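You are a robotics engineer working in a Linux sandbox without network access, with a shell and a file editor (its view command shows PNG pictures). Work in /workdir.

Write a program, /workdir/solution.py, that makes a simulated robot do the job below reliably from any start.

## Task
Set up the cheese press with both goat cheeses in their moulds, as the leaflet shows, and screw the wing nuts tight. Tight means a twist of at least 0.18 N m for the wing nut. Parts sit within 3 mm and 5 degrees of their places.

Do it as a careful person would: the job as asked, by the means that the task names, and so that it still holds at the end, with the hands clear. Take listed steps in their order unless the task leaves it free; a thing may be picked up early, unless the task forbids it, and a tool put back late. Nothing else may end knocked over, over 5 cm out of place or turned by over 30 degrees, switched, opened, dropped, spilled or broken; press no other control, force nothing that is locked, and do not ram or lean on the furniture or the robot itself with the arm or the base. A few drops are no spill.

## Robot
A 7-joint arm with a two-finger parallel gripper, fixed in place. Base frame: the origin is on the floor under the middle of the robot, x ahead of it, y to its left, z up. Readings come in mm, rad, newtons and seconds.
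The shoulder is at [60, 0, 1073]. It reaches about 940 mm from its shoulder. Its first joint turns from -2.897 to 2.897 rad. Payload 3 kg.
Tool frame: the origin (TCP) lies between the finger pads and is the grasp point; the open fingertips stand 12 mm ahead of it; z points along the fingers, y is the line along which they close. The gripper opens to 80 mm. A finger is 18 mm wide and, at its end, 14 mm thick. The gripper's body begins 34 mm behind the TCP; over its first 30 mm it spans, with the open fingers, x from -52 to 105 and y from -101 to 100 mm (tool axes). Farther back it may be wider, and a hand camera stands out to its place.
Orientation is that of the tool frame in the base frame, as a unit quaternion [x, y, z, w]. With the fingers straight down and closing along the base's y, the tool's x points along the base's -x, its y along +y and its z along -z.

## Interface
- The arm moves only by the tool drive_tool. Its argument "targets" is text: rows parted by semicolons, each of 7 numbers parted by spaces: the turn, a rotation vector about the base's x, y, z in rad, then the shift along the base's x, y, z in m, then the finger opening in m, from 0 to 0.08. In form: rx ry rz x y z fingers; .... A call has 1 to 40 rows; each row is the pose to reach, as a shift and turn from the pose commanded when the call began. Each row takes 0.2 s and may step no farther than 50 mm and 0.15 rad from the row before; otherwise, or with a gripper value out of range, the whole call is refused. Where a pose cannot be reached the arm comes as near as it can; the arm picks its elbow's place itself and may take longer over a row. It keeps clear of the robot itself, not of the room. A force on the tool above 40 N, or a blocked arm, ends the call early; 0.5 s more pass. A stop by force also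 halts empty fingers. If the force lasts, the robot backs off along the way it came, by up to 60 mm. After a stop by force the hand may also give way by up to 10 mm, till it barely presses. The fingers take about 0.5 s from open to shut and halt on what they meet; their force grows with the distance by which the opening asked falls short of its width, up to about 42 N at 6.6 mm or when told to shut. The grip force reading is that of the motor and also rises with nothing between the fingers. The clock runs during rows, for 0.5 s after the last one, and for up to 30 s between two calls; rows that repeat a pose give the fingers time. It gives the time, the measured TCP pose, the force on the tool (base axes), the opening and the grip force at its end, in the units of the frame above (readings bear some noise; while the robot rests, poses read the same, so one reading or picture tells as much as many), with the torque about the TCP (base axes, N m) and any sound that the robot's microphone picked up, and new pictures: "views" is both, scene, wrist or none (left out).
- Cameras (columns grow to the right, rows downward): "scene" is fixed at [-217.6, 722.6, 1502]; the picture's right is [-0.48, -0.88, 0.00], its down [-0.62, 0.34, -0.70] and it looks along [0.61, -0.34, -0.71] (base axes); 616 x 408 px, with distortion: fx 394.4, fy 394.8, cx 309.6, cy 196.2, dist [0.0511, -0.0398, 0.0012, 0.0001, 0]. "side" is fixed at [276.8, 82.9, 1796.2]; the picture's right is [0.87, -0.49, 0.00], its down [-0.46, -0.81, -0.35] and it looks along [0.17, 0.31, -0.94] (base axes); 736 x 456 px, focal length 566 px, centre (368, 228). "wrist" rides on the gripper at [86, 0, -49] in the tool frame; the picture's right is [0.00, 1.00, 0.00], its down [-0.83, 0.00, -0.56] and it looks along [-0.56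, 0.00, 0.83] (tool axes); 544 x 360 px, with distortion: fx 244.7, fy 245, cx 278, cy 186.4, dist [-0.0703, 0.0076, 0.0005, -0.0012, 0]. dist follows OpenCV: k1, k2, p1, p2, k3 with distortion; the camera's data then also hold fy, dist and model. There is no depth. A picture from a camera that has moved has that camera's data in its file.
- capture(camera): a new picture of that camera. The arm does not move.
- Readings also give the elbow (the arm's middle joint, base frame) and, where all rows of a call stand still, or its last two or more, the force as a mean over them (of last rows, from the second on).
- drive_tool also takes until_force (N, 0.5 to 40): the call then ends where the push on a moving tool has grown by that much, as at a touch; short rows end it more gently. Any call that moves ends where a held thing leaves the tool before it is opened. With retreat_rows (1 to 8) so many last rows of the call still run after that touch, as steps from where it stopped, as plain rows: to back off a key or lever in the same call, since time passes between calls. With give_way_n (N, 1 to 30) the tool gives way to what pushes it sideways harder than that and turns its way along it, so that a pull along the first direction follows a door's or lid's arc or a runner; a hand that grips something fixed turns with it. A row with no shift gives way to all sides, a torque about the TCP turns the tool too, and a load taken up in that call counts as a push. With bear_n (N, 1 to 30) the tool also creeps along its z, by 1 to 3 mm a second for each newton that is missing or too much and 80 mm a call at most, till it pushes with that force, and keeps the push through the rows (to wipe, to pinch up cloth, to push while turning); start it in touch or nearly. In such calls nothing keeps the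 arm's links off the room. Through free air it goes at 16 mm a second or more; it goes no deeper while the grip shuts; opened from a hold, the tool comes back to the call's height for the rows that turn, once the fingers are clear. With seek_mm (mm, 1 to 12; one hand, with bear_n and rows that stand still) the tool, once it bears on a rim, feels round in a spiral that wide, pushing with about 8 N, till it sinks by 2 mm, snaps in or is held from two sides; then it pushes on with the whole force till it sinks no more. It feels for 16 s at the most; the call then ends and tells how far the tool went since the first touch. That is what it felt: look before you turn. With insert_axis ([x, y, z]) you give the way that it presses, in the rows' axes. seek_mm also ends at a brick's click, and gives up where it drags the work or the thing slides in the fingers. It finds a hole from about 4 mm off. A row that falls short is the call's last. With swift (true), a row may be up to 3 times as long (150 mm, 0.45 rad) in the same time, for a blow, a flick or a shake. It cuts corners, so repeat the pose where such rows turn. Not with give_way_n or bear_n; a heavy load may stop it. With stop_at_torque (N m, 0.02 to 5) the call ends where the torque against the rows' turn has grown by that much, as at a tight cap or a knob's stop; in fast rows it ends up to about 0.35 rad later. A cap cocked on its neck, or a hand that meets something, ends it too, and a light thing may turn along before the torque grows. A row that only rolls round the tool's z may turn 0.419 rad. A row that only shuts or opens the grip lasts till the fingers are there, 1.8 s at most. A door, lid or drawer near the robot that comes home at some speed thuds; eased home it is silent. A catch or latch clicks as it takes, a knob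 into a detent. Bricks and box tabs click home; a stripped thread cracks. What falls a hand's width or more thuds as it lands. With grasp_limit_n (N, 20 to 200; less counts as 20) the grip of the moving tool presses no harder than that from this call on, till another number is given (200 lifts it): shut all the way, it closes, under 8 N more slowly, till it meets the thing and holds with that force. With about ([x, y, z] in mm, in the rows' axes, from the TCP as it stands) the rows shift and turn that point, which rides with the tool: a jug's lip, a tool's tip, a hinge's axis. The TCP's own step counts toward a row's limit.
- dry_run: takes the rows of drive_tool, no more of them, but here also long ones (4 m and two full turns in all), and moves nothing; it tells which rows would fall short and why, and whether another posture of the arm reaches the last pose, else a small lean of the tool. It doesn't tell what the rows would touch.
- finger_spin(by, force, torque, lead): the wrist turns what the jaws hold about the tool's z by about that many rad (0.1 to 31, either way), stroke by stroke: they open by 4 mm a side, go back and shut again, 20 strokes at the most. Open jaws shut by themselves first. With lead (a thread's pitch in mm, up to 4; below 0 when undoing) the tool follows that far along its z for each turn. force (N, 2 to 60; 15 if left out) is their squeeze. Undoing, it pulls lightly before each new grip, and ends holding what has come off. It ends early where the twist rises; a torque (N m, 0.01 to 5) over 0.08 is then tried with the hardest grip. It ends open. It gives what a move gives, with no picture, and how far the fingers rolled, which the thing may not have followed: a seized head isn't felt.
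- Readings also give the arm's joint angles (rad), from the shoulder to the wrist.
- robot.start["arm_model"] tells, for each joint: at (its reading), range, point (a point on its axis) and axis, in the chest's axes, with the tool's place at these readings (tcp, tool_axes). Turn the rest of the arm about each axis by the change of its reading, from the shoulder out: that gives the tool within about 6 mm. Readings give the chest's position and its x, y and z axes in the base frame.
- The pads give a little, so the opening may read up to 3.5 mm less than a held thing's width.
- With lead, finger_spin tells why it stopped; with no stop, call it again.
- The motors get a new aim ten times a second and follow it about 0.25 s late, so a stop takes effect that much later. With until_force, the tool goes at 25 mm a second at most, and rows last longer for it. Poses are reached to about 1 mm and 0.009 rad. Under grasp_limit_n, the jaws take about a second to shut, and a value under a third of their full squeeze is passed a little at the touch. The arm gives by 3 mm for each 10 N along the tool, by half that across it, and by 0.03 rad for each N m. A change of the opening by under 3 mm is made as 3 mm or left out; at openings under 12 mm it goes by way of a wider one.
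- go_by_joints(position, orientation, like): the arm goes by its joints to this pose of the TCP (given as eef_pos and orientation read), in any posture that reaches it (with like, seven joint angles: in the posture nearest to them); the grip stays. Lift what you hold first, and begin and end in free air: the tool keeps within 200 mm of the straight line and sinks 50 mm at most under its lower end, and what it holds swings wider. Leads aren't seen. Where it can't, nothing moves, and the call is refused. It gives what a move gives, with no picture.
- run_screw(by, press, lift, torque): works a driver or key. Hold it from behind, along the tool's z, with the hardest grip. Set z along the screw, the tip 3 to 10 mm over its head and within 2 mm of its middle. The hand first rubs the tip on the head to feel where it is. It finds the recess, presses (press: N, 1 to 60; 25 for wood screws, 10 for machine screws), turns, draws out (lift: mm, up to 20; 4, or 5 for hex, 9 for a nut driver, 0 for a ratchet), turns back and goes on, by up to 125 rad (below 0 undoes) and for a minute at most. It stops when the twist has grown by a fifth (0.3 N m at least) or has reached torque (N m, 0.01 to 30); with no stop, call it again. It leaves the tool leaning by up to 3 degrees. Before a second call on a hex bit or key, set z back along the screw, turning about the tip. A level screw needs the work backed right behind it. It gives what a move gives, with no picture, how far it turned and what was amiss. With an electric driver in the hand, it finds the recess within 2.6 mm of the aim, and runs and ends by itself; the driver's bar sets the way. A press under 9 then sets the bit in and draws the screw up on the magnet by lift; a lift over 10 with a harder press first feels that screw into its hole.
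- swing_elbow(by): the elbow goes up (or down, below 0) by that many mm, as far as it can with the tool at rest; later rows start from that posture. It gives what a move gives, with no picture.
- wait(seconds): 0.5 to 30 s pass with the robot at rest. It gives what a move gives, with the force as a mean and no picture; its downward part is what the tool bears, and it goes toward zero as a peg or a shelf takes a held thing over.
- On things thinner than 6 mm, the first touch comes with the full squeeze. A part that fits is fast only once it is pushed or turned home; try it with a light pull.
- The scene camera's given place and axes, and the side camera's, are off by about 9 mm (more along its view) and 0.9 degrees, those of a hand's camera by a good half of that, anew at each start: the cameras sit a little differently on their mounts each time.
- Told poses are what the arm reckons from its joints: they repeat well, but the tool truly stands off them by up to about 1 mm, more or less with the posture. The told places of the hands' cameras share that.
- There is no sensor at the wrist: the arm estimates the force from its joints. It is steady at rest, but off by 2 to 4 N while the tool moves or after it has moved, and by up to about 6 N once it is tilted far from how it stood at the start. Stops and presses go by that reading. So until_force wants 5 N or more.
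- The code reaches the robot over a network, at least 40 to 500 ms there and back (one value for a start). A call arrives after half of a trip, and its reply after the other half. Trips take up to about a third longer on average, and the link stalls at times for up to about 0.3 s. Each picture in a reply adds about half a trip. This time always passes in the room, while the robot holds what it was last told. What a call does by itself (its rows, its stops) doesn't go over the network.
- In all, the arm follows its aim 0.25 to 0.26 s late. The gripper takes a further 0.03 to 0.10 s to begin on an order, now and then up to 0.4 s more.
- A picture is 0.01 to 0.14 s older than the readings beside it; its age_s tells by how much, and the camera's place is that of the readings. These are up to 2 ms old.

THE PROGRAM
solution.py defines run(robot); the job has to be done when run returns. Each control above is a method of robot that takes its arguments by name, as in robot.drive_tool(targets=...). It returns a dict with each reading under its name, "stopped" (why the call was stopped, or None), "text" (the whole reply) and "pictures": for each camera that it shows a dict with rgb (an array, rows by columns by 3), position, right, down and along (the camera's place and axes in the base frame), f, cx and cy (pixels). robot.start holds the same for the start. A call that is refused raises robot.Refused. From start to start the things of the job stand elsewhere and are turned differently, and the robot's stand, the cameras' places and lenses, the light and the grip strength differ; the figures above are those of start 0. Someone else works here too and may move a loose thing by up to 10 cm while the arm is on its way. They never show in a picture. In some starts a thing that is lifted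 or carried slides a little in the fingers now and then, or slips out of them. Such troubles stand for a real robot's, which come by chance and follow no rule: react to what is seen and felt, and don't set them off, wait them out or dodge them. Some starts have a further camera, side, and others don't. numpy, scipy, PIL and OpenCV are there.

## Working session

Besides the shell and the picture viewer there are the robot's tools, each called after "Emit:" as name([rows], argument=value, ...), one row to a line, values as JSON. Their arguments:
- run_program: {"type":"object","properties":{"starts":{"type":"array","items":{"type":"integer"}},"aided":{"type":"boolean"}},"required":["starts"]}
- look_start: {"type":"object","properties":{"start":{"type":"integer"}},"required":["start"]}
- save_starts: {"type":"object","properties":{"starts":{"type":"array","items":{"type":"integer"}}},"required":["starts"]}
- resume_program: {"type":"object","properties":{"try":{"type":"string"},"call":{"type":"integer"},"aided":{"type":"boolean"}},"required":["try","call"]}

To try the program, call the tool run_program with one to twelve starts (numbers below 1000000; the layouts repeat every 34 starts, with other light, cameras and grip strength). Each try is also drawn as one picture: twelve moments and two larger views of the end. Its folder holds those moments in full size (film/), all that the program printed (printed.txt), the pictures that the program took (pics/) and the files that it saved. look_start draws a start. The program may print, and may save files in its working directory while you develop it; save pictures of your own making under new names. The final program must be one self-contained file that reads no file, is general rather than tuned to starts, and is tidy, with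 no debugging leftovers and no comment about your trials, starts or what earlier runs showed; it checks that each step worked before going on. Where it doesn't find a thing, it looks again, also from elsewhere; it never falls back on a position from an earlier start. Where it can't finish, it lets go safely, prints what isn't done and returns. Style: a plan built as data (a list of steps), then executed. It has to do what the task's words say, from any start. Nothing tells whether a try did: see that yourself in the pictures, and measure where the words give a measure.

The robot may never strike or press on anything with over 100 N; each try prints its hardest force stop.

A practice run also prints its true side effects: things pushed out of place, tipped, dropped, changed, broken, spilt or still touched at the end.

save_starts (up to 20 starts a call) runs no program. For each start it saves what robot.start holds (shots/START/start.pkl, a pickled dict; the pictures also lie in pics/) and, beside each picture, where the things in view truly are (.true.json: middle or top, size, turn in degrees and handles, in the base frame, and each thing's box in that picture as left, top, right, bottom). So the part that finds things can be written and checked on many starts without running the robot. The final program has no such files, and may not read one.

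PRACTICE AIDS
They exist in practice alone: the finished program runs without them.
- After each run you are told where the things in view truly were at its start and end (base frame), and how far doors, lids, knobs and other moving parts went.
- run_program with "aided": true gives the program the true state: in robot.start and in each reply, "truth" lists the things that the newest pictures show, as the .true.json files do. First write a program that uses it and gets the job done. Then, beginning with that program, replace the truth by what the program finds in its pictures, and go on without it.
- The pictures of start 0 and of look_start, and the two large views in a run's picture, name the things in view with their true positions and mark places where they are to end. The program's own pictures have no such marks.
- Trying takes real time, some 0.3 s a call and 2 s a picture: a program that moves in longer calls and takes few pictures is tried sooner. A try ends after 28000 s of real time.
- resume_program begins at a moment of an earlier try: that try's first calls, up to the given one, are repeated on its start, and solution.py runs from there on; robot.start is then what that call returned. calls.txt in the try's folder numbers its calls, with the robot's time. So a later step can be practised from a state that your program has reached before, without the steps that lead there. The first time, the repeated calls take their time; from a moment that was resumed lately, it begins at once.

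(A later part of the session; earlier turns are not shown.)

```bash
cd /workdir; cat src/h_grips.py src/i_moves.py
```

```text
# ---------------------------------------------------------------- ways to hold the parts

# the width of a round part where it is held, and the height of the fingertips over its foot
ROUND_HOLDS = {"mould": (56, MOULD_H - 18), "cheese": (46, CHEESE_H - 14), "follower": (22, FOLLOWER_H - 15)}


class Grip:
    """The tool's pose in a part's frame, the width that it holds there, and how little it is liked.

    A makeshift grip only serves to bring the part to where it can be taken better."""

    def __init__(self, pose, width, cost=0.0, gap=7.0, makeshift=False):
        self.pose, self.width, self.cost, self.opening, self.makeshift = pose, width, cost, width + 2 * gap, makeshift


def pinch(x, y, tips, yaw, pitch):
    """Fingers from above, leaning by pitch about the line on which they close, with their lowest corner at tips."""
    R, lean = turn(Z, yaw) @ DOWN @ turn(Y, pitch), np.radians(pitch)
    return Pose(R, (x, y, tips + 7 * np.cos(lean) + 9 * abs(np.sin(lean))) - 5 * R[:, 2])


def grips_for(thing, relief):
    if thing.kind == "nut":
        return [grip for yaw in range(0, 360, 15) for grip in nut_grips(thing, relief, yaw)]
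    if thing.kind == "pan":
        return [Grip(pinch(x, side * 38, 6, yaw, pitch), 2, (pitch / 15) ** 2 + abs(x) / 3, gap) for x in (0, -4, 4)
                for side in SIDES for yaw in (0, 180) for pitch in range(-40, 41, 10) for gap in (6, 3.5)]
    if thing.kind == "bar":
        return list(edge_grips() if on_edge(thing) else bar_grips())
    width, tips = ROUND_HOLDS[thing.kind]
    if 40 < thing.pose.tilt() < 135:
        yaws = heading(thing.pose.R[2]) + np.array([0, 180])
        return [Grip(pinch(0, 0, tips - 3, yaw, pitch), width) for yaw in yaws for pitch in range(-180, 180, 5)]
    standing = Pose() if thing.pose.tilt() < 90 else thing.pose.inv() @ thing.reversed()
    return [Grip(standing @ pinch(0, 0, tips, yaw, pitch), width, (pitch / 18) ** 2 + 7 / gap, gap)
            for yaw in range(0, 360, 15) for pitch in range(-60, 61, 10) for gap in (7, 3.5)]


def on_edge(thing):
    return thing.kind == "bar" and thing.pose.tilt() > 60


def bar_grips():
    """Pinches across the bar, also shallow ones, and askew ones that take it by two opposite edges."""
    rolls = [0] + [side * roll for side in SIDES for roll in np.r_[5:30:5, 30:51:2.5]]
    for roll, depth, x, side, pitch in product(rolls, (11, 9, 7, 5.5, 4), range(-105, 106, 15), SIDES,
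                                               (0, -10, 10, -20, 20, -35, 35)):
        cos, sin = np.cos(np.radians(roll)), abs(np.sin(np.radians(roll)))
        bitten = depth - abs(pitch) / 14
        if bitten > 3.9:
            tool = pinch(x * side, 0, BAR_H / 2 * cos - 15 * sin - depth, 90 + 90 * side, pitch)
            tool = Pose(turn(X, roll), Z * BAR_H / 2) @ tool
            cost = (pitch / 15) ** 2 + (roll / 10) ** 2 + abs(x - 15) / 20 + 200 / bitten ** 2
            for gap in (7, 4.5):
                yield Grip(tool, 30 * cos + BAR_H * sin, cost + 7 / gap, gap, abs(roll) > 10 or abs(x) > 70)


def edge_grips():
    """Pinches by the broad faces of a bar that is on edge, to bring it to where it can be tipped over."""
    for side, askew, depth, x, yaw, pitch in product(SIDES, (0, -12, 12, -24, 24), (16, 10), range(-90, 91, 15),
                                                     (0, 180), (0, -15, 15, -30, 30)):
        tool = Pose(turn(X, 90 * side + askew), Z * BAR_H / 2) @ pinch(x, 0, 15 - depth, yaw, pitch)
        cost = (pitch / 15) ** 2 + (askew / 10) ** 2 + abs(x) / 15 + 200 / depth ** 2
        yield Grip(tool, BAR_H, cost, 6 + abs(askew) / 4, True)


def bite(tools, points):
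    """How closing jaws meet the points, for each tool pose: the middle and the width of what they hold, how far
    within its pad the weaker contact lies, and a cost for contacts that are askew, pointed or off the pads' middle."""
    x, y, z = np.moveaxis(placed(points, [tool.inv() for tool in tools]), -1, 0)
    depth = np.minimum(9 - np.abs(x), 12 - z)
    fronts = np.array([np.where(depth > -1, side * y, -99) for side in SIDES])
    reach = fronts.max(-1)
    touched = (fronts > reach[..., None] - 0.8) & (depth > 0)
    low, high = (sign * np.where(touched, sign * np.array([x, z])[:, None], 99).min(-1) for sign in (1, -1))
    width = reach.sum(0)
    askew = np.degrees(np.arctan2(np.linalg.norm((low.max(1) - high.min(1)).clip(0), axis=0), width))
    cost = (askew / 12) ** 2 + 4 / (2 + (high - low)[0].max(0).clip(0)) + np.abs(high + low)[0].max(0) / 16
    return (reach[1] - reach[0]) / 2, width, np.where(touched, depth, 0).max(-1).min(0) * (askew < 24), cost


def nut_grips(nut, relief, yaw):
    """Level pinches of a nut as it lies, at that yaw to its wings and as low as the ground lets the fingers go.

    Only those across both wing tips, or across the boss of an upright nut, can set it on a rod."""
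    points, bearing = nut.pose(nut.shape.points), heading(nut.pose.R[:, 0]) + yaw
    ways = list(product(range(-16, 17, 4), (0, 7, 12, 17), (0, -5, 5, -15, 15, -25, 25, -35, 35, -45, 45)))
    tools = [pinch(*(nut.centre() + turn(Z, bearing) @ X * along)[:2], points[:, 2].min() + lift, bearing, pitch)
             for along, lift, pitch in ways]
    middles, widths, holds, _ = bite(tools, points)
    keep = np.flatnonzero(holds > 2)
    tools = [tools[i] @ Pose(p=Y * middles[i]) for i in keep]
    for gap in (10.0, 6.0, 3.0) if tools else ():
        swept = np.concatenate([finger_points(tools, widths[keep] + 2 * g) for g in (0, gap / 2, gap)], 1)
        raised = [tool.shifted(Z * rise) for tool, rise in zip(tools, (relief.shortfall(swept) + 1.2).clip(0))]
        for i, tool, _, width, hold, cost in zip(keep, raised, *bite(raised, points)):
            pitch = ways[i][2]
            if hold > min(2 + 0.07 * abs(pitch), 3.2) and width > widths[i] - 2:
                proper = width > 40 if yaw % 180 == 90 else yaw % 180 == 0 and width > 17 and nut.pose.tilt() < 25
                yield Grip(nut.pose.inv() @ tool, width, cost + 8 / hold + (pitch / 45) ** 2 + 3 / gap, gap, not proper)


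# ---------------------------------------------------------------- picking up and putting down

class Goal:
    """Where a part is to go.

    seats(): the poses that will do, which follow the guides as these are seen afresh; drop: how far above its seat
    the part may be let go; slack: how far above it may come to rest; press, force and pace: how far, how hard and
    how fast it is pushed; short: how much nearer than it is the camera sees it in a level hand."""

    def __init__(self, seats, guides=(), drop=0.0, slack=3.0, press=6.0, force=8.0, pace=0.8, short=0.0):
        self.seats, self.guides, self.drop, self.slack = seats, guides, drop, slack
        self.press, self.force, self.pace, self.short = press, force, pace, short


class Mover:
    """Carries one part at a time."""
    SHIFTS = [(0, 0), (0, 0), (-1.4, 0), (1.4, 0), (0, 1.4), (0, -1.4)]   # ahead of the hand, and along its jaws
    BATCH, OVERHANG, SAG = 400, 48.0, 30.0

    def __init__(self, bench):
        self.bench, self.hand = bench, bench.hand
        self.held = self.in_hand = self.width = self.lay = None
        self.left_at = {}           # the places where each part has been let go
        self.misses = Counter()     # how often each kind of part has missed its kind of goal since it last got there
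        self.askew = False          # whether the held part may sit in the fingers quite otherwise than in_hand tells

    def strain(self, tools, opening, relief):
        """A cost for each tool pose: low where there is room and the joints are free, infinite where it can't be.

        Before a part is taken, some more room is asked for, as it may come to sit in the fingers a little otherwise."""
        least_fingers, least_room, least_slack, least_roll = (0, 3, 0.015, 0.15) if self.held else (1.5, 4.5, 0.03, 0.3)
        if len(tools) > self.BATCH:
            halves = tools[:len(tools) // 2], tools[len(tools) // 2:]
            return np.concatenate([self.strain(half, opening, relief) for half in halves])
        costs = np.full(len(tools), np.inf)
        fingers = relief.finger_room(tools, opening) if tools else []
        fit_for = [i for i, tool in enumerate(tools) if fingers[i] >= least_fingers and tool.R[2, 2] < 0.2]
        if fit_for:
            joints, slack, room = relief.postures(self.hand.arm, [tools[i] for i in fit_for])
            roll_left = np.minimum(joints - self.hand.arm.low, self.hand.arm.high - joints)[:, 6]
            cost = 6 / fingers[fit_for].clip(0.2) + 15 / room.clip(1) + 0.35 / slack.clip(0.01, 0.8)
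            free = (room >= least_room) & (slack > least_slack) & (roll_left > least_roll)
            costs[fit_for] = np.where(free, cost + (joints[:, 4] / 1.8) ** 6, np.inf)
        return costs

    def landings(self, seats, in_hand, width, relief, drop):
        """The seats open to a part so held, cheapest first, each as its cost, index and tool pose for letting go."""
        if not seats:
            return []
        tools = [seat @ in_hand.inv() for seat in seats]
        rises = (relief.shortfall(finger_points(tools, width + RELEASE)) + 2).clip(0, drop)
        tools = [tool.shifted(Z * rise) for tool, rise in zip(tools, rises)]
        costs = self.strain(tools, width + RELEASE, relief) + rises / 10
        return [(costs[i], i, tools[i]) for i in np.argsort(costs) if costs[i] < np.inf]

    def choose(self, thing, goals):
        """The first of the goals that can be reached, if any, and the grip that serves best to take the thing there."""
        around, without = self.bench.relief(), self.bench.relief(thing)
        every = sorted(grips_for(thing, without), key=lambda grip: grip.cost)
        for goal in goals:
            best, choice, seats = np.inf, None, goal.seats()
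            grips = [grip for grip in every if seats and not (goal.guides and grip.makeshift)]
            while grips and grips[0].cost + 4 < best:
                batch, grips = grips[:self.BATCH], grips[self.BATCH:]
                costs = self.strain([thing.pose @ g.pose for g in batch], [g.opening for g in batch], around)
                costs += [grip.cost for grip in batch]
                for i in np.argsort(costs)[:100]:
                    if costs[i] + 2 < best:
                        landings = self.landings(seats, batch[i].pose.inv(), batch[i].width, without, goal.drop)
                        if landings and costs[i] + landings[0][0] < best:
                            best, choice = costs[i] + landings[0][0], batch[i]
            if choice:
                return goal, choice
        return None, None

    def escapes(self, thing, relief):
        """Shifts along the ground that are open to a part, each with how easily it could be taken afterward."""
        points, centre = thing.pose(thing.shape.skin), thing.centre()
        for way in (turn(Z, bearing) @ X for bearing in range(0, 360, 15)):
            ground = relief.heights(points + way * np.arange(0, 70, 10)[:, None, None])[..., 0]
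            buried = (ground > points[:, 2] + 4).mean(1)
            shift = way * 10 * (np.argmax(np.r_[buried > buried[0] + 0.02, True]) - 1)
            before, after = (np.hypot(*(p - self.hand.arm.shoulder)[:2]) for p in (centre, centre + shift))
            across = abs(way @ thing.pose.R[:, 2]) > 0.9 or not on_edge(thing)
            if shift @ way > 25 and after <= max(before, 760) and across:
                pinches = [pinch(*(centre + shift - 10 * way)[:2], points[:, 2].min() + 4, yaw, pitch)
                           for yaw in range(0, 360, 20) for pitch in range(-45, 46, 15)]
                yield shift, np.sqrt(np.isfinite(self.strain(pinches, 40, relief)).mean())

    def shoves(self, thing, around, without):
        """Ways to move a part with the shut fingers, as cost, first pose, shift and whether they drag it by its top."""
        points, centre = thing.pose(thing.shape.skin), thing.centre()
        tips = [pinch(*centre[:2], 0, yaw, pitch) for yaw in range(0, 360, 15) for pitch in (0, -15, -25, 20, 35, 50)]
        for (shift, ease), ahead in product(self.escapes(thing, without), (None, 0, 8, 16)):
            way, drag = unit(shift), ahead is not None
            in_line = points[np.abs((points - centre) @ np.cross(Z, way)) < 14]
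            behind = ((in_line - centre) @ way).min(initial=0) - 22
            tools = [tip.shifted(way * (ahead if drag else behind)) for tip in tips]
            fingers = finger_points(tools, 0)
            lowest = np.max([without.shortfall(fingers + shift * t) for t in np.linspace(0, 1, 7)], axis=0) + 3
            if drag:
                heights = around.shortfall(fingers) + 2
                fit_for = (heights > lowest + 2) & (thing.kind != "cheese")
            else:
                heights, fit_for = lowest, (lowest < points[:, 2].max() - 5) & (not on_edge(thing))
            tools = [tool.shifted(Z * height) for tool, height, ok in zip(tools, heights, fit_for) if ok]
            costs = self.strain(tools, 0, around) + self.strain([tool.shifted(shift) for tool in tools], 0, without)
            for tool, cost in zip(tools, costs):
                cost += (10 + ahead / 2 if drag else (tool.p[2] - centre[2]) / 3) - 60 * ease
                yield cost, tool, shift, drag

    def shove(self, thing):
        """Move a part to where the fingers have more room, or tip over a bar on edge; tell if there was a way."""
        hand, bench = self.hand, self.bench
        around = bench.relief()
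        cost, tool, shift, drag = min(self.shoves(thing, around, bench.relief(thing)), key=lambda way: way[0],
                                      default=[np.inf] * 4)
        if cost == np.inf:
            return False
        print(f"Moving the {thing.kind} to where it can be taken.")
        bench.go(Pose(tool.R, (*tool.p[:2], thing.pose(thing.shape.skin)[:, 2].max() + 35)), around, opening=0.0)
        bench.review(thing)
        if not hand.line(tool, 8, until_force=8):
            if drag:
                hand.line(tool.shifted(-Z * 9), 0.6, until_force=6)
                hand.line(hand.pose.shifted(-Z * 2.5), 0.5)
            hand.line(hand.pose.shifted(shift), 4, until_force=12)
        way = unit(shift)
        thing.pose = thing.pose.shifted(way * max((hand.pose.p - tool.p) @ way - 10, 0))
        hand.line(hand.pose.shifted(Z * 4 if drag else -way * 4), settle=0)
        hand.line(hand.pose.shifted(Z * 45), 12)
        return True

    def slide(self, thing, shift):
        """Move a seated mould or cheese a little, with the fingertips resting lightly on its rim or its top."""
        hand, relief = self.hand, self.bench.relief()
        height, opening, give = (MOULD_H, 40.0, 0.5) if thing.kind == "mould" else (CHEESE_H, 0.0, 0.0)
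        x, y, top = thing.pose(Z * height) - shift / 2
        tools = [pinch(x, y, top + 4, yaw, pitch) for yaw in range(0, 360, 15) for pitch in range(-30, 31, 10)]
        costs = self.strain(tools, opening, relief) + [(angle(tool.R[:, 2], -Z) / 12) ** 2 for tool in tools]
        if costs.min() == np.inf:
            raise Setback(f"the fingers can't reach the top of the {thing.kind}")
        tool = tools[costs.argmin()]
        self.bench.go(tool.shifted(Z * 35), relief, opening=opening)
        if not hand.line(tool, 8, until_force=6):
            hand.line(tool.shifted(-Z * 9), 0.4, until_force=5)
            hand.line(hand.pose.shifted(-Z * 1.2), 0.4)
            hand.line(hand.pose.shifted(shift + give * unit(shift)), 1.0, until_force=8)
        hand.line(hand.pose.shifted(Z * 45), 10)

    def rest(self, thing, attitudes):
        """The goal of lying in a clearing in one of the attitudes; on its side, with its top toward the robot."""
        relief, seats = self.bench.relief(thing), []
        used = self.left_at.get(thing, [])[-3:]
        spots = sorted(self.bench.clearings(thing, relief),
                       key=lambda spot: any(np.hypot(*(spot - place)[:2]) < 40 for place in used))
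        for spot, R, yaw in product(spots, attitudes, range(-60, 121, 30)):
            R = turn(Z, self.hand.arm.azimuth(spot) + 180 - heading(R[:, 2]) + yaw) @ R
            seat = Pose(R, spot - np.r_[(R @ thing.shape.centre)[:2], (thing.shape.corners @ R[2]).min()])
            enough = len(seats) >= max(36, 7 * len(attitudes))
            if not enough and relief.heights(seat(thing.shape.skin)).max() < spot[2] + 2.5:
                seats.append(seat)
        return Goal(lambda: seats, drop=8.0, slack=8.0)

    def take(self, thing, grip):
        """Pick the thing up. Fingertips that have to be just over the ground feel for it first."""
        hand, bench = self.hand, self.bench
        tool = thing.pose @ grip.pose
        rise = thing.pose(thing.shape.corners)[:, 2].max() + 14 - finger_points([tool], grip.opening)[..., 2].min()
        bench.go(tool.shifted(Z * rise), opening=grip.opening)
        bench.review(thing)
        tool = thing.pose @ grip.pose
        low = bench.relief(thing).shortfall(finger_points([tool], grip.opening))[0] > -2.5
        above, short = tool.shifted(Z * (rise - 3)), tool.shifted(Z * 2 * low)
        stopped = hand.drive(between(hand.pose, above, 10) + between(above, short, 10) + [short], until_force=8)
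        bench.views = []
        if low and not stopped:
            hand.line(tool.shifted(-Z * 5), 0.35, until_force=6)
            touch = hand.pose.p[2]
            for _ in range(3):
                if hand.pose.p[2] < touch + 0.35:
                    hand.line(Pose(tool.R, (*tool.p[:2], hand.pose.p[2] + 0.7)))
        if hand.pose.p[2] > tool.p[2] + 3:
            raise Setback(f"the fingers met something on their way down to the {thing.kind}")
        self.squeeze(thing.kind, grip.width)
        self.askew = not -4.5 < hand.width - grip.width < 2.5
        if hand.width < 1 or (self.askew and not grip.makeshift):
            raise Setback(f"the fingers closed to {hand.width:.0f} mm on the {thing.kind}, not to {grip.width:.0f} mm")
        self.held, self.width, self.in_hand, self.lay = thing, hand.width, hand.pose.inv() @ thing.pose, thing.pose.R
        bench.things.remove(thing)
        stopped = hand.line(hand.pose.shifted(Z * 20), 6)
        if stopped or not self.holding():
            raise Setback(f"the {thing.kind} did not come up as it was held")
        if thing.kind == "nut":
            self.sidestep()

    def sidestep(self):
        """Bring a part that reaches under the bar out from there, so that it does not catch on its way up."""
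        hand, relief = self.hand, self.bench.relief()
        load = self.in_hand(self.held.shape.skin)
        if relief.room(hand.pose(load)) < 3:
            tools = [hand.pose.shifted(turn(Z, bearing) @ X * far) for far in (8, 16) for bearing in range(0, 360, 30)]
            rooms = np.minimum(relief.room(placed(np.vstack([load, BODY_SKIN]), tools)),
                               relief.finger_room(tools, hand.width))
            if rooms.max() >= 3:
                hand.line(tools[rooms.clip(None, 6).argmax()], 2, until_force=6)

    def squeeze(self, kind, width):
        """Soft cheese is held with a few newtons, the thin mould with half the force."""
        if kind != "cheese":
            self.hand.grip(0, grasp_limit_n=20 if kind == "mould" else 200)
            return
        for short in (2.3, 3.0):
            self.hand.drive([self.hand.pose] * 4, [width + 4] + [width - short] * 3)
            if self.hand.reply["gripper_force"] > 2.5:
                return
        raise Setback("the fingers feel no cheese between them")

    def gripping(self):
        return self.hand.reply["gripper_force"] > 1 and self.hand.width > 1

    def holding(self):
        """Whether the part is between the fingers, and by the faces at which it was taken."""
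        return self.gripping() and self.hand.width > self.width - 5

    def examine(self):
        """See from the latest picture how the held part sits in the fingers, where it may have slid."""
        thing, views = self.held, [self.hand.look()]
        thing.pose = expected = self.hand.pose @ self.in_hand
        fit([thing], views, (), (3, 2, 1.4, 1, 1), hold=8)
        best = support(thing, views)[0]
        for x, z, pitch in np.ndindex(3, 4, 3):
            if best < 0.62:
                slid = self.hand.pose @ Pose(turn(Y, 12 * pitch - 12), (6 * x - 6, 0, 5 * z - 5)) @ self.hand.pose.inv()
                trial = Thing(thing.kind, slid @ expected)
                fit([trial], views, (), (5, 4, 3, 2, 1.4, 1, 1), hold=2)
                share = support(trial, views)[0]
                if share > best + 0.05:
                    thing.pose, best = trial.pose, share
        self.askew = best < 0.4 or not self.holding()
        if self.askew:
            raise Setback(f"the {thing.kind} has slipped in the fingers")
        self.in_hand = self.hand.pose.inv() @ thing.pose

    def carry(self, goal, clearance):
        """Bring the held part over the best of the goal's seats, and tell which that is.

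        The last stretch down is felt, since the part may have come to hang lower on the way."""
        hand, bench = self.hand, self.bench
        relief, load = bench.relief(), self.in_hand(self.held.shape.points)
        if self.askew:
            load = np.vstack([load, -dome(self.OVERHANG, 25)])
        for _, index, tool in self.landings(goal.seats(), self.in_hand, self.width, relief, goal.drop)[:8]:
            hover = tool.shifted(Z * (max(relief.shortfall(tool(load), 4), 0) + clearance))
            high = hover.shifted(Z * self.SAG)
            if route(hand, high, relief, load):
                bench.travel(high, relief, load)
                if hand.line(hover, 5, until_force=8, views="wrist"):
                    hand.line(hand.pose.shifted(Z * 12), 4)
                bench.views.append(hand.look())
                return index
        raise Setback(f"the {self.held.kind} can't be put down as it is held")

    def aim(self, goal, tool, misses):
        """The tool's pose for letting go, a little aside once the part has missed its seat more than once."""
        ahead = unit(np.cross(tool.R[:, 1], Z))
        ahead *= np.copysign(1, ahead @ tool.R[:, 2])
        forward, aside = self.SHIFTS[misses % len(self.SHIFTS)]
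        return tool.shifted(ahead * (forward - goal.short * ahead @ tool.R[:, 2]) + np.cross(Z, ahead) * aside)

    def put(self, goal):
        """Lower the held part onto its seat, trying anew where it sticks, and let it go.

        One that turns in the fingers when it is nearly home is let go too: pulled back, it could drag the press."""
        hand, bench, thing = self.hand, self.bench, self.held
        case, nearly = (thing.kind, bool(goal.guides)), min(2 * goal.slack, 6)
        index = self.carry(goal, 8)
        for _ in self.SHIFTS:
            self.examine()
            for guide in goal.guides:
                bench.review(guide, 20, [thing])
            seat = goal.seats()[index]
            landings = self.landings([seat], self.in_hand, self.width, bench.relief(), goal.drop)
            if not landings:
                raise Setback(f"the {thing.kind} can't be put down as it now sits in the fingers")
            tool = self.aim(goal, landings[0][2], self.misses[case])
            above = tool.shifted(Z * max(hand.pose.p[2] - tool.p[2], 7))
            near, home = tool.shifted(Z * 7), tool.shifted(-Z * goal.press)
            hand.line(above, 8, settle=0)
            hand.drive(between(above, near, 8) + between(near, home, goal.pace), until_force=goal.force)
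            if goal.slack < hand.pose.p[2] - tool.p[2] < nearly and self.holding():
                hand.line(home, 0.7 * goal.pace, until_force=goal.force + 4)
            left, holding = hand.pose.p[2] - tool.p[2], self.holding()
            if left < goal.slack or (left < nearly and not holding):
                self.misses[case] = 0 if self.gripping() else self.misses[case] + 1
                return self.let_go(seat)
            self.misses[case] += 1
            if not holding:
                raise Setback(f"the {thing.kind} left the fingers short of its place")
            print(f"The {thing.kind} stuck {left:.0f} mm above its place.")
            hand.line(above, 8, views="wrist")
            bench.views = [hand.look()]
        for guide in goal.guides:
            guide.quality = min(guide.quality, Thing.DOUBTFUL)
        raise Setback(f"the {thing.kind} does not go down into its place")

    def let_go(self, seat):
        hand, thing = self.hand, self.held
        hand.grip(self.width + RELEASE + 2)
        thing.pose, self.held = seat, None
        self.left_at.setdefault(thing, []).append(thing.centre())
        self.bench.things.append(thing)
        hand.line(hand.pose.shifted(Z * 45), 12, views="wrist")
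        self.bench.views = [hand.look()]

    def set_aside(self):
        """Lower the held part till it touches: in a clearing or, if none can be reached, where it is."""
        hand = self.hand
        try:
            self.carry(self.rest(self.held, [self.lay, (hand.pose @ self.in_hand).R]), 25)
        except Setback as setback:
            print(f"While setting it aside: {setback}.")
        if self.gripping():
            lowest = np.vstack([finger_points([hand.pose], hand.width)[0], hand.pose(BODY_SKIN)])[:, 2].min()
            hand.line(hand.pose.shifted(Z * (self.bench.table_z + 2 - lowest)), 1.0, until_force=7)

    def recover(self):
        """After a setback, set down what is still held and bring the empty hand up."""
        hand, thing = self.hand, self.held
        try:
            if thing and self.gripping():
                self.set_aside()
        finally:
            if thing:
                thing.pose, thing.quality, self.held = hand.pose @ self.in_hand, 0.0, None
                thing.pose.p[2] = self.bench.table_z
                self.bench.things.append(thing)
            hand.grip(max(hand.width + RELEASE, 30))
        hand.line(hand.pose.shifted(Z * np.clip(self.bench.table_z + 150 - hand.pose.p[2], 1, 60)), 12)
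```

```bash
cd /workdir; cat src/f_room.py src/c_shapes.py src/z_run.py; cat dev/off.py
```

```text
# ---------------------------------------------------------------- keeping clear

def shell(front, back, spacing):
    """Points on the skin of a block between two rectangles, each given as (x0, x1, y0, y1, z)."""
    front, back = np.array(front, float), np.array(back, float)
    depths = np.linspace(0, 1, int(abs(back[4] - front[4]) / spacing) + 2)
    points = []
    for t in depths:
        x0, x1, y0, y1, z = front + (back - front) * t
        points += [(x, y, z) for x in np.linspace(x0, x1, int((x1 - x0) / spacing) + 2)
                   for y in np.linspace(y0, y1, int((y1 - y0) / spacing) + 2)
                   if t in (0, 1) or x in (x0, x1) or y in (y0, y1)]
    return np.array(points)


def dome(radius, spacing):
    """Points on the lower half of a ball."""
    count = int(2 * np.pi * (radius / spacing) ** 2)
    depth, bearing = np.linspace(0, 1, count), np.arange(count) * np.pi * (3 - np.sqrt(5))
    ring = np.sqrt(1 - depth ** 2)
    return radius * np.c_[ring * np.cos(bearing), ring * np.sin(bearing), -depth]


FINGER_SKIN = np.vstack([shell((-9, 9, 0, 14, 12), (-9, 9, 0, 15, -6), 5),
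                         shell((-10, 10, 4, 16, -8), (-10.5, 10.5, 2, 26, -34), 8)])
BODY_SKIN = np.vstack([shell((-20, 20, -101, 101, -34), (-31, 31, -102, 102, -100), 11),
                       shell((-52, -20, -17, 17, -40), (-52, -20, -17, 17, -85), 11),
                       shell((-34, 34, -102, 102, -105), (-45, 45, -95, 95, -150), 25),
                       shell((-45, 45, -45, 45, -105), (-55, 55, -55, 55, -260), 30),
                       NOMINAL_MOUNT(shell((-14, 14, -14, 14, 1), (-14, 14, -14, 14, -27), 10)),
                       np.linspace((86, 0, -58), (30, 0, -88), 8)])
# The forearm passes the wrist on one side: balls so far back from the wrist and so far along its hinge.
FOREARM = [(back, aside, dome(radius, 22)) for back, aside, radius in
           ((0, 0, 75), (0, 85, 58), (65, 85, 52), (130, 65, 58), (200, 20, 80), (280, 0, 80))]


def placed(points, poses):
    return points @ np.array([pose.R.T for pose in poses]) + np.array([pose.p for pose in poses])[:, None]


def column(body, pose, xy, grow):
    """The heights at which upright lines through xy enter and leave a convex body."""
    normals = body.planes[:, :3] @ pose.R.T
    rest = xy @ normals[:, :2].T + (body.planes[:, 3] - normals @ pose.p - grow)
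    level = -rest / np.where(np.abs(normals[:, 2]) < 1e-6, 1e-6, normals[:, 2])
    roof = normals[:, 2] > -1e-6
    return level[..., ~roof].max(-1), level[..., roof].min(-1)


def finger_points(poses, opening):
    """Points on both fingers at each pose, for one opening or one for each."""
    skin = FINGER_SKIN + Y * np.reshape(opening, (-1, 1, 1)) / 2
    return placed(np.concatenate([skin, skin * (1, -1, 1)], 1), poses)


class Relief:
    """The height of everything on the table. What is clear of it may also rise or sink there straight.

    unknown is how high things may stand that are not among those given."""
    CELL = 1.5
    MARGINS = np.array([0, 1.5, 3, 4.5, 6, 9, 12, 18])

    def __init__(self, things, table_z, unknown=0.0):
        self.table_z = table_z
        corners = np.vstack([[(600, 0, 0)]] + [t.pose(t.shape.corners) for t in things])[:, :2]
        self.origin = corners.min(0) - 30
        top = np.full(((corners.max(0) + 30 - self.origin) / self.CELL).astype(int), table_z + unknown, np.float32)
        for thing in things:
            for body, *hollows in thing.shape.solids:
                cells = ((thing.pose(body.corners)[:, :2] - self.origin) / self.CELL).astype(int)
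                window = tuple(slice(a, b + 2) for a, b in zip(cells.min(0), cells.max(0)))
                xy = np.moveaxis(np.mgrid[window], 0, -1) * self.CELL + self.origin
                low, high = column(body, thing.pose, xy, 0.3)
                for hollow in hollows:
                    floor, roof = column(hollow, thing.pose, xy, 0.3)
                    high = np.where((roof >= high - 0.01) & (hollow.distance(
                        thing.pose.inv()(np.dstack([xy, high - 3]))) < -0.5), floor, high)
                top[window] = np.maximum(top[window], np.where(high > low, high - 0.3, 0))
        discs = [cv2.getStructuringElement(cv2.MORPH_ELLIPSE, (2 * round(margin / self.CELL) + 1,) * 2)
                 for margin in self.MARGINS]
        self.tops = np.stack([cv2.dilate(top, disc) for disc in discs], -1)

    def heights(self, points):
        cells = np.rint((points[..., :2] - self.origin) / self.CELL).astype(int)
        cells = cells.clip(0, np.array(self.tops.shape[:2]) - 1)
        return self.tops[cells[..., 0], cells[..., 1]]

    def room(self, points, above=np.inf):
        """For each set of points, the widest margin that it keeps (-1 if none); upward, no more than above."""
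        gaps = (points[..., 2:] - self.heights(points)).min(-2)
        return np.r_[-1, self.MARGINS][(gaps >= np.minimum(self.MARGINS, above).clip(0.7)).sum(-1)]

    def finger_room(self, poses, opening, above=1.0):
        return self.room(finger_points(poses, opening), above)

    def shortfall(self, points, margin=1):
        """For each set of points, how far it must rise to just touch the heights widened by MARGINS[margin]."""
        return (self.heights(points)[..., margin] - points[..., 2]).max(-1)

    def arm_room(self, arm, poses, joints):
        """The margin that the hand's body and the forearm keep at each pose."""
        axes, points = arm.chain(joints)[2:]
        links = [points[:, 5:6] - axes[:, 4:5] * back + axes[:, 5:6] * aside + ball for back, aside, ball in FOREARM]
        return self.room(np.concatenate([placed(BODY_SKIN, poses)] + links, 1))

    def postures(self, arm, poses):
        """Joint angles for the poses, their distance from the stops, and the margin that the arm keeps."""
        joints, slack = arm.solve(poses)
        return joints, slack, self.arm_room(arm, poses, joints)


def route(hand, goal, relief, load=None, pace=38.0):
    """Poses that take the tool up, across and down to the goal, clear of everything; load: points it carries.

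    Where it has to, the way across bows sideways, or the tool banks to keep the wrist from going straight."""
    here, arm = hand.pose, hand.arm
    change = np.degrees(arm.solve([goal])[0][0] - hand.joints)
    twist = change[6] - change[0] - change[2]
    inward = unit((arm.shoulder - (here.p + goal.p) / 2) * (1, 1, 0))
    lowest = max(here.p[2], goal.p[2])
    far = np.linalg.norm((goal.p - here.p)[:2]) > 100
    detours = [(0, 0, 0), (80, 0, 0), (160, 0, 0), (-100, 0, 0), (0, 0.6, 0), (0, -0.6, 0), (0, 0, 170), (0, 0, -170)]
    ways = product((0, 15, 30, 50, 75, 100, 130, 170, 230, 300), detours)
    for rise, (bow, bank, roll) in sorted(ways, key=lambda way: way[0] + np.abs(way[1]) @ (0.5, 80, 0.2)):
        top, over = (pose.shifted(Z * (lowest + rise - pose.p[2])) for pose in (here, goal))
        across = between(top, over, pace, twist + roll, ease=True)
        swell = np.sin(np.linspace(0, np.pi, len(across) + 1)[1:])
        bowed = [pose.nudged(np.r_[inward * bank, inward * bow] * share) for pose, share in zip(across, swell)]
        across = divided([top] + bowed, 48)
        fine = divided([top] + across, 13)
        points = finger_points(fine, max(hand.opening, hand.width))
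        if load is not None:
            points = np.concatenate([points, placed(load, fine)], 1)
        if relief.room(points).min() < 12 or (far and points[..., 2].min() < relief.table_z + LOOSE_HEIGHT):
            continue
        up, down = (between(a, b, pace, ease=True) if abs(a.p[2] - b.p[2]) > 1 else []
                    for a, b in ((here, top), (over, goal)))
        joints = arm.follow(hand.joints, up + fine + down)
        if joints is not None and relief.arm_room(arm, fine, joints[len(up):][:len(fine)]).min() >= 12:
            return up + across + down
    return None


def leaning(arm, target, yaw, lean):
    """The tool's axes over the target, with the fingers tipped away from the robot by lean."""
    return turn(Z, arm.azimuth(target)) @ turn(Y, -lean) @ turn(Z, yaw) @ DOWN


def viewpoint(arm, target, distance, yaw, lean):
    """The tool pose that aims the camera at the target."""
    R = leaning(arm, target, yaw, lean)
    return Pose(R, target - R @ NOMINAL_MOUNT(Z * distance))


# ---------------------------------------------------------------- the kit, in mm

TABLE_Z, LOOSE_HEIGHT, LEAFLET_H = 740.0, 70.0, 266.0
BOARD_H, BASE_H, ROD_X, ROD_TOP = 8.0, 14.5, 102.0, 124.0
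FLOOR_H, SEAT_X = 2.7, 42.0
THREAD_PITCH = 1.25
NUT_ROLL, NUT_SLUMP = 17.8, 125.0    # how a nut lies: rolled onto one wing tip, or tilted onto both
MOULD_H, CHEESE_H, FOLLOWER_H, BAR_H = 55.0, 34.0, 40.0, 14.0
SIDES = (-1, 1)
REVERSIBLE = ("cheese", "bar")
WING = [(9, 2.5), (17.2, 5.3), (23, 15), (22, 23.2), (15.2, 24), (9, 14.5)]


def base_solids():
    plate = Convex(np.vstack([box((-120, 120), (-55, 55), (2.5, BASE_H - 2)).corners,
                              box((-118, 118), (-53, 53), (0.5, BASE_H)).corners]))
    rods = [lathe([(3.9, BASE_H), (3.9, ROD_TOP - 2), (2.6, ROD_TOP - 0.5)], (s * ROD_X, 0), 12) for s in SIDES]
    pegs = [lathe([(4, BASE_H), (4, BASE_H + 3.5), (1, BASE_H + 7.5)], (a * x, b * y), 8)
            for a in SIDES for b in SIDES for x, y in ((88, 22), (55, 44))]
    return [[piece] for piece in [plate] + rods + pegs]


class Kind:
    """A kind of thing: its shape and how to look for it.

    levels: heights over the table at which it stands; sections: heights of its telling cross-sections;
    yaws: its headings; tumbles: the tilts at which it may lie when it is not upright;
    hollows: how much the edges of its hollows count, where its outline counts 1."""

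    def __init__(self, solids, spacing, levels=(0, BOARD_H), sections=(), yaws=(0,), tumbles=(), hollows=0.5):
        self.shape, self.hollows = Shape(solids, spacing), hollows
        self.levels, self.sections, self.yaws, self.tumbles = levels, sections, yaws, tumbles
        self.flat = len(levels) == 1


KINDS = {
    "finger": Kind([[box((-9, 9), (0, 14), (-8, 12))],
                    [Convex([(x, y, z) for x in (-10.5, 10.5)
                             for y, z in ((4, -8), (16, -8), (26, -30), (26, -42), (0, -42), (0, -30))])]], 5),
    "base": Kind(base_solids(), 4, (0,), (11,), range(0, 180, 5)),
    "leaflet": Kind([[Convex([(x, y, z) for x in (-210, 210)
                              for y, z in ((0, 1.5), (3, 0), (146, LEAFLET_H), (149, LEAFLET_H - 1.5))])]],
                    12, (0,), (3, 25, 60), range(-45, 46, 3)),
    "mould board": Kind([[box((-130, 130), (-125, 125), (0, BOARD_H))]]
                        + [[box((s * 70 - 5, s * 70 + 5), (75, 115), (BOARD_H, 16))] for s in SIDES],
                        6, (0,), (7,), range(-44, 45, 4)),
    "curd board": Kind([[box((-95, 95), (-115, 115), (0, BOARD_H))]], 6, (0,), (7,), range(-44, 45, 4)),
    "pan": Kind([[slab(166, 78, 0, 18, 4), slab(162, 74, FLOOR_H, 18, 2)]]
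                + [[cylinder(31.2, FLOOR_H, 10, (s * SEAT_X, 0)), lathe([(30.2, FLOOR_H), (30.9, 10)], (s * SEAT_X, 0))]
                   for s in SIDES], 4, sections=(17,), yaws=range(0, 180, 6)),
    "mould": Kind([[lathe([(26.5, 0), (28.1, 2), (28.1, MOULD_H)]), cylinder(25, 4.5, MOULD_H)]],
                  4, sections=(54,), tumbles=(90,)),
    "cheese": Kind([[lathe([(radius, z) for radius, inset in ((20, 0), (22.1, 0.9), (23, 3))
                            for z in (inset, CHEESE_H - inset)])]], 4, sections=(31,), tumbles=(90,)),
    "bar": Kind([[box((-118, 118), (-15, 15), (0, BAR_H))]
                 + [cylinder(4.75, 0, BAR_H, (s * ROD_X, 0), 16) for s in SIDES]],
                4, (0, BOARD_H, 16), (13,), range(0, 180, 4), hollows=4.0),
    "follower": Kind([[lathe([(22.8, 0), (24.1, 1.8), (24.1, 9.3)])],
                      [lathe([(11, 9.3), (11, FOLLOWER_H - 1.5), (9.5, FOLLOWER_H)], sides=24)]],
                     3, sections=(8, 38), tumbles=(112,)),
    "nut": Kind([[cylinder(9.4, 0, 13.2, sides=20), cylinder(4.4, 0, 13.2, sides=12)]]
                + [[Convex([(s * x, y, z) for x, z in WING for y in (-1.9, 1.9)])] for s in SIDES],
                2, tumbles=(0, 90, NUT_SLUMP, 165)),
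}


# ---------------------------------------------------------------- the plan

HANDS = {-1: "left", 1: "right"}
PLAN = [
    ("find the press and its parts", Job.survey),
    ("set the pan on the base", Job.place, "pan", 0),
    *[(f"stand the {HANDS[side]} mould in the pan", Job.place, "mould", side) for side in SIDES],
    *[(f"put a cheese into the {HANDS[side]} mould", Job.place, "cheese", side) for side in SIDES],
    *[(f"centre the {HANDS[side]} mould and its cheese", Job.centre, side) for side in SIDES],
    *[(f"put a follower on the {HANDS[side]} cheese", Job.place, "follower", side) for side in SIDES],
    ("lay the bar over the rods", Job.place, "bar", 0),
    *[(f"set a wing nut on the {HANDS[side]} rod", Job.place, "nut", side) for side in SIDES],
    *[(f"run the {HANDS[side]} nut down to the bar", Job.run_down, side) for side in SIDES],
    *[(f"tighten the {HANDS[side]} nut", Job.tighten, side) for side in reversed(SIDES)],
    ("check the finished press", Job.check),
]
ATTEMPTS = 8


def guarded(robot, what, action, *arguments):
    """Carry out an action, and tell whether it went without a setback."""
    try:
        action(*arguments)
        return True
    except (Setback, robot.Refused) as setback:
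        print(f"Trying to {what}: {setback}.")
    except (ValueError, IndexError, KeyError) as error:
        print(f"Trying to {what}: no way could be worked out ({error!r}).")
    return False


def run(robot):
    job = Job(robot)
    for number, (what, action, *arguments) in enumerate(PLAN):
        for _ in range(ATTEMPTS):
            if guarded(robot, what, action, job, *arguments):
                break
            guarded(robot, "free the hand", job.mover.recover)
        else:
            print("Not done:", "; ".join(step[0] for step in PLAN[number:]))
            break
    else:
        print("The press is set up and both nuts are tight.")
    guarded(robot, "lift the hand clear", job.withdraw)
# offline views of a run without a tape
import sys; sys.path.insert(0,'/workdir/dev')
from lib import *
def load(d):
    return {int(f.split('/')[-1].split('_')[0]):(f,json.load(open(f))) for f in glob.glob(f'/workdir/runs/{d}/pics/*_wrist.json')}
def view(J,n,M,w=80): f,j=J[n]; return View(dict(j,rgb=cv2.imread(f[:-4]+'png')[...,::-1]),M,w)
def tool(J,n): j=J[n][1]; return Pose(Rotation.from_matrix(np.c_[j['right'],j['down'],j['along']]).as_matrix(),j['position'])@NOMINAL_MOUNT.inv()
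def calib(J,x,y,h,upto=25):
    M=Mount(); V=[view(J,n,M) for n in sorted(J) if 0<n<upto]
    b=Thing('base',Pose(turn(Z,h),(x,y,740)))
    if b.pose.R[:,1]@(b.pose.p-(60,0,1073))<0: b.pose=b.pose@Pose(turn(Z,180))
    fit([b],V,reaches=(12,9,6,4,3,2,2,1.5,1,1),mount=M); P=Palette(); P.adapt(b,V); b.quality=.8
    return M,b,P,V
def listing(J,a,b,base=None):
    for n in sorted(J):
        if a<=n<=b:
            t=tool(J,n); print(n,t.p.round(1),'uv',base.pose.inv()(t.p).round(1) if base else '','lean %.0f'%angle(t.R[:,2],-Z),'yaw %.0f'%heading(t.R[:,0]))
def sheet(J,ns,out,cols=3,s=1):
    ims=[]
    for n in ns:
        im=cv2.imread(J[n][0][:-4]+'png'); im=cv2.resize(im,None,fx=s,fy=s); cv2.putText(im,str(n),(5,20),0,.7,(0,255,255),2); ims.append(im)
    ims+=[ims[0]*0]*(-len(ims)%cols)
    cv2.imwrite(out,np.vstack([np.hstack(ims[i:i+cols]) for i in range(0,len(ims),cols)]))
class Still:
    class Refused(Exception): pass
    def __init__(s,n): s.start=pickle.load(open(f'/workdir/shots/{n}/start.pkl','rb'))
def ojob(d,x,y,h,far=(1,10),done=()):
    """a Job as after the survey, from a run's pictures; the kinds in done are put in their seats"""
    import os
    J=load(d); job=Job(Still(d.split('start')[1])); B=job.bench; cache=f'/workdir/tmp/oj_{d}.pkl'
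    if os.path.exists(cache):
        me,th,g,ti=pickle.load(open(cache,'rb')); job.hand.mount.error=Pose(*me); B.palette.green,B.palette.tints=g,ti
        for k,R,p,q in th: t=Thing(k,Pose(R,p)); t.quality=q; B.things.append(t)
        B.base=B.of_kind('base')[0]
    else:
        ns=sorted(n for n in J if n>0); M,b,P,V=calib(J,x,y,h,ns[10]+1); job.hand.mount.error=M.error; B.base=b; B.things=[b]; B.palette=P
        B.views=[v for v in V if v.tool().p[2]>1040][-9:]; B.search(INVENTORY,b.pose(Y*40),(570,330))
        pickle.dump(((M.error.R,M.error.p),[(t.kind,t.pose.R,t.pose.p,t.quality) for t in B.things],P.green,P.tints),open(cache,'wb'))
    for k in done:
        for t,s in zip(B.of_kind(k),(0,) if k in('pan','bar') else SIDES): job.parts[k,s]=t; t.pose=job.seat(k,s)
    return job,J
def seen(job,J,kind,ns,near,w=80):
    V=[view(J,n,job.hand.mount,w) for n in ns]; o=[t for t in job.bench.things if t.kind!=kind]
    return best_fit(kind,all_attitudes(kind,np.array(near,float)) if KINDS[kind].tumbles else leanings(kind,near),V,o,job.bench.palette,9),V
def at(job,T):
    h=job.hand; h.pose=T; h.joints=h.arm.solve([T])[0][0]
ALL=('pan','mould','cheese','follower','bar')
```

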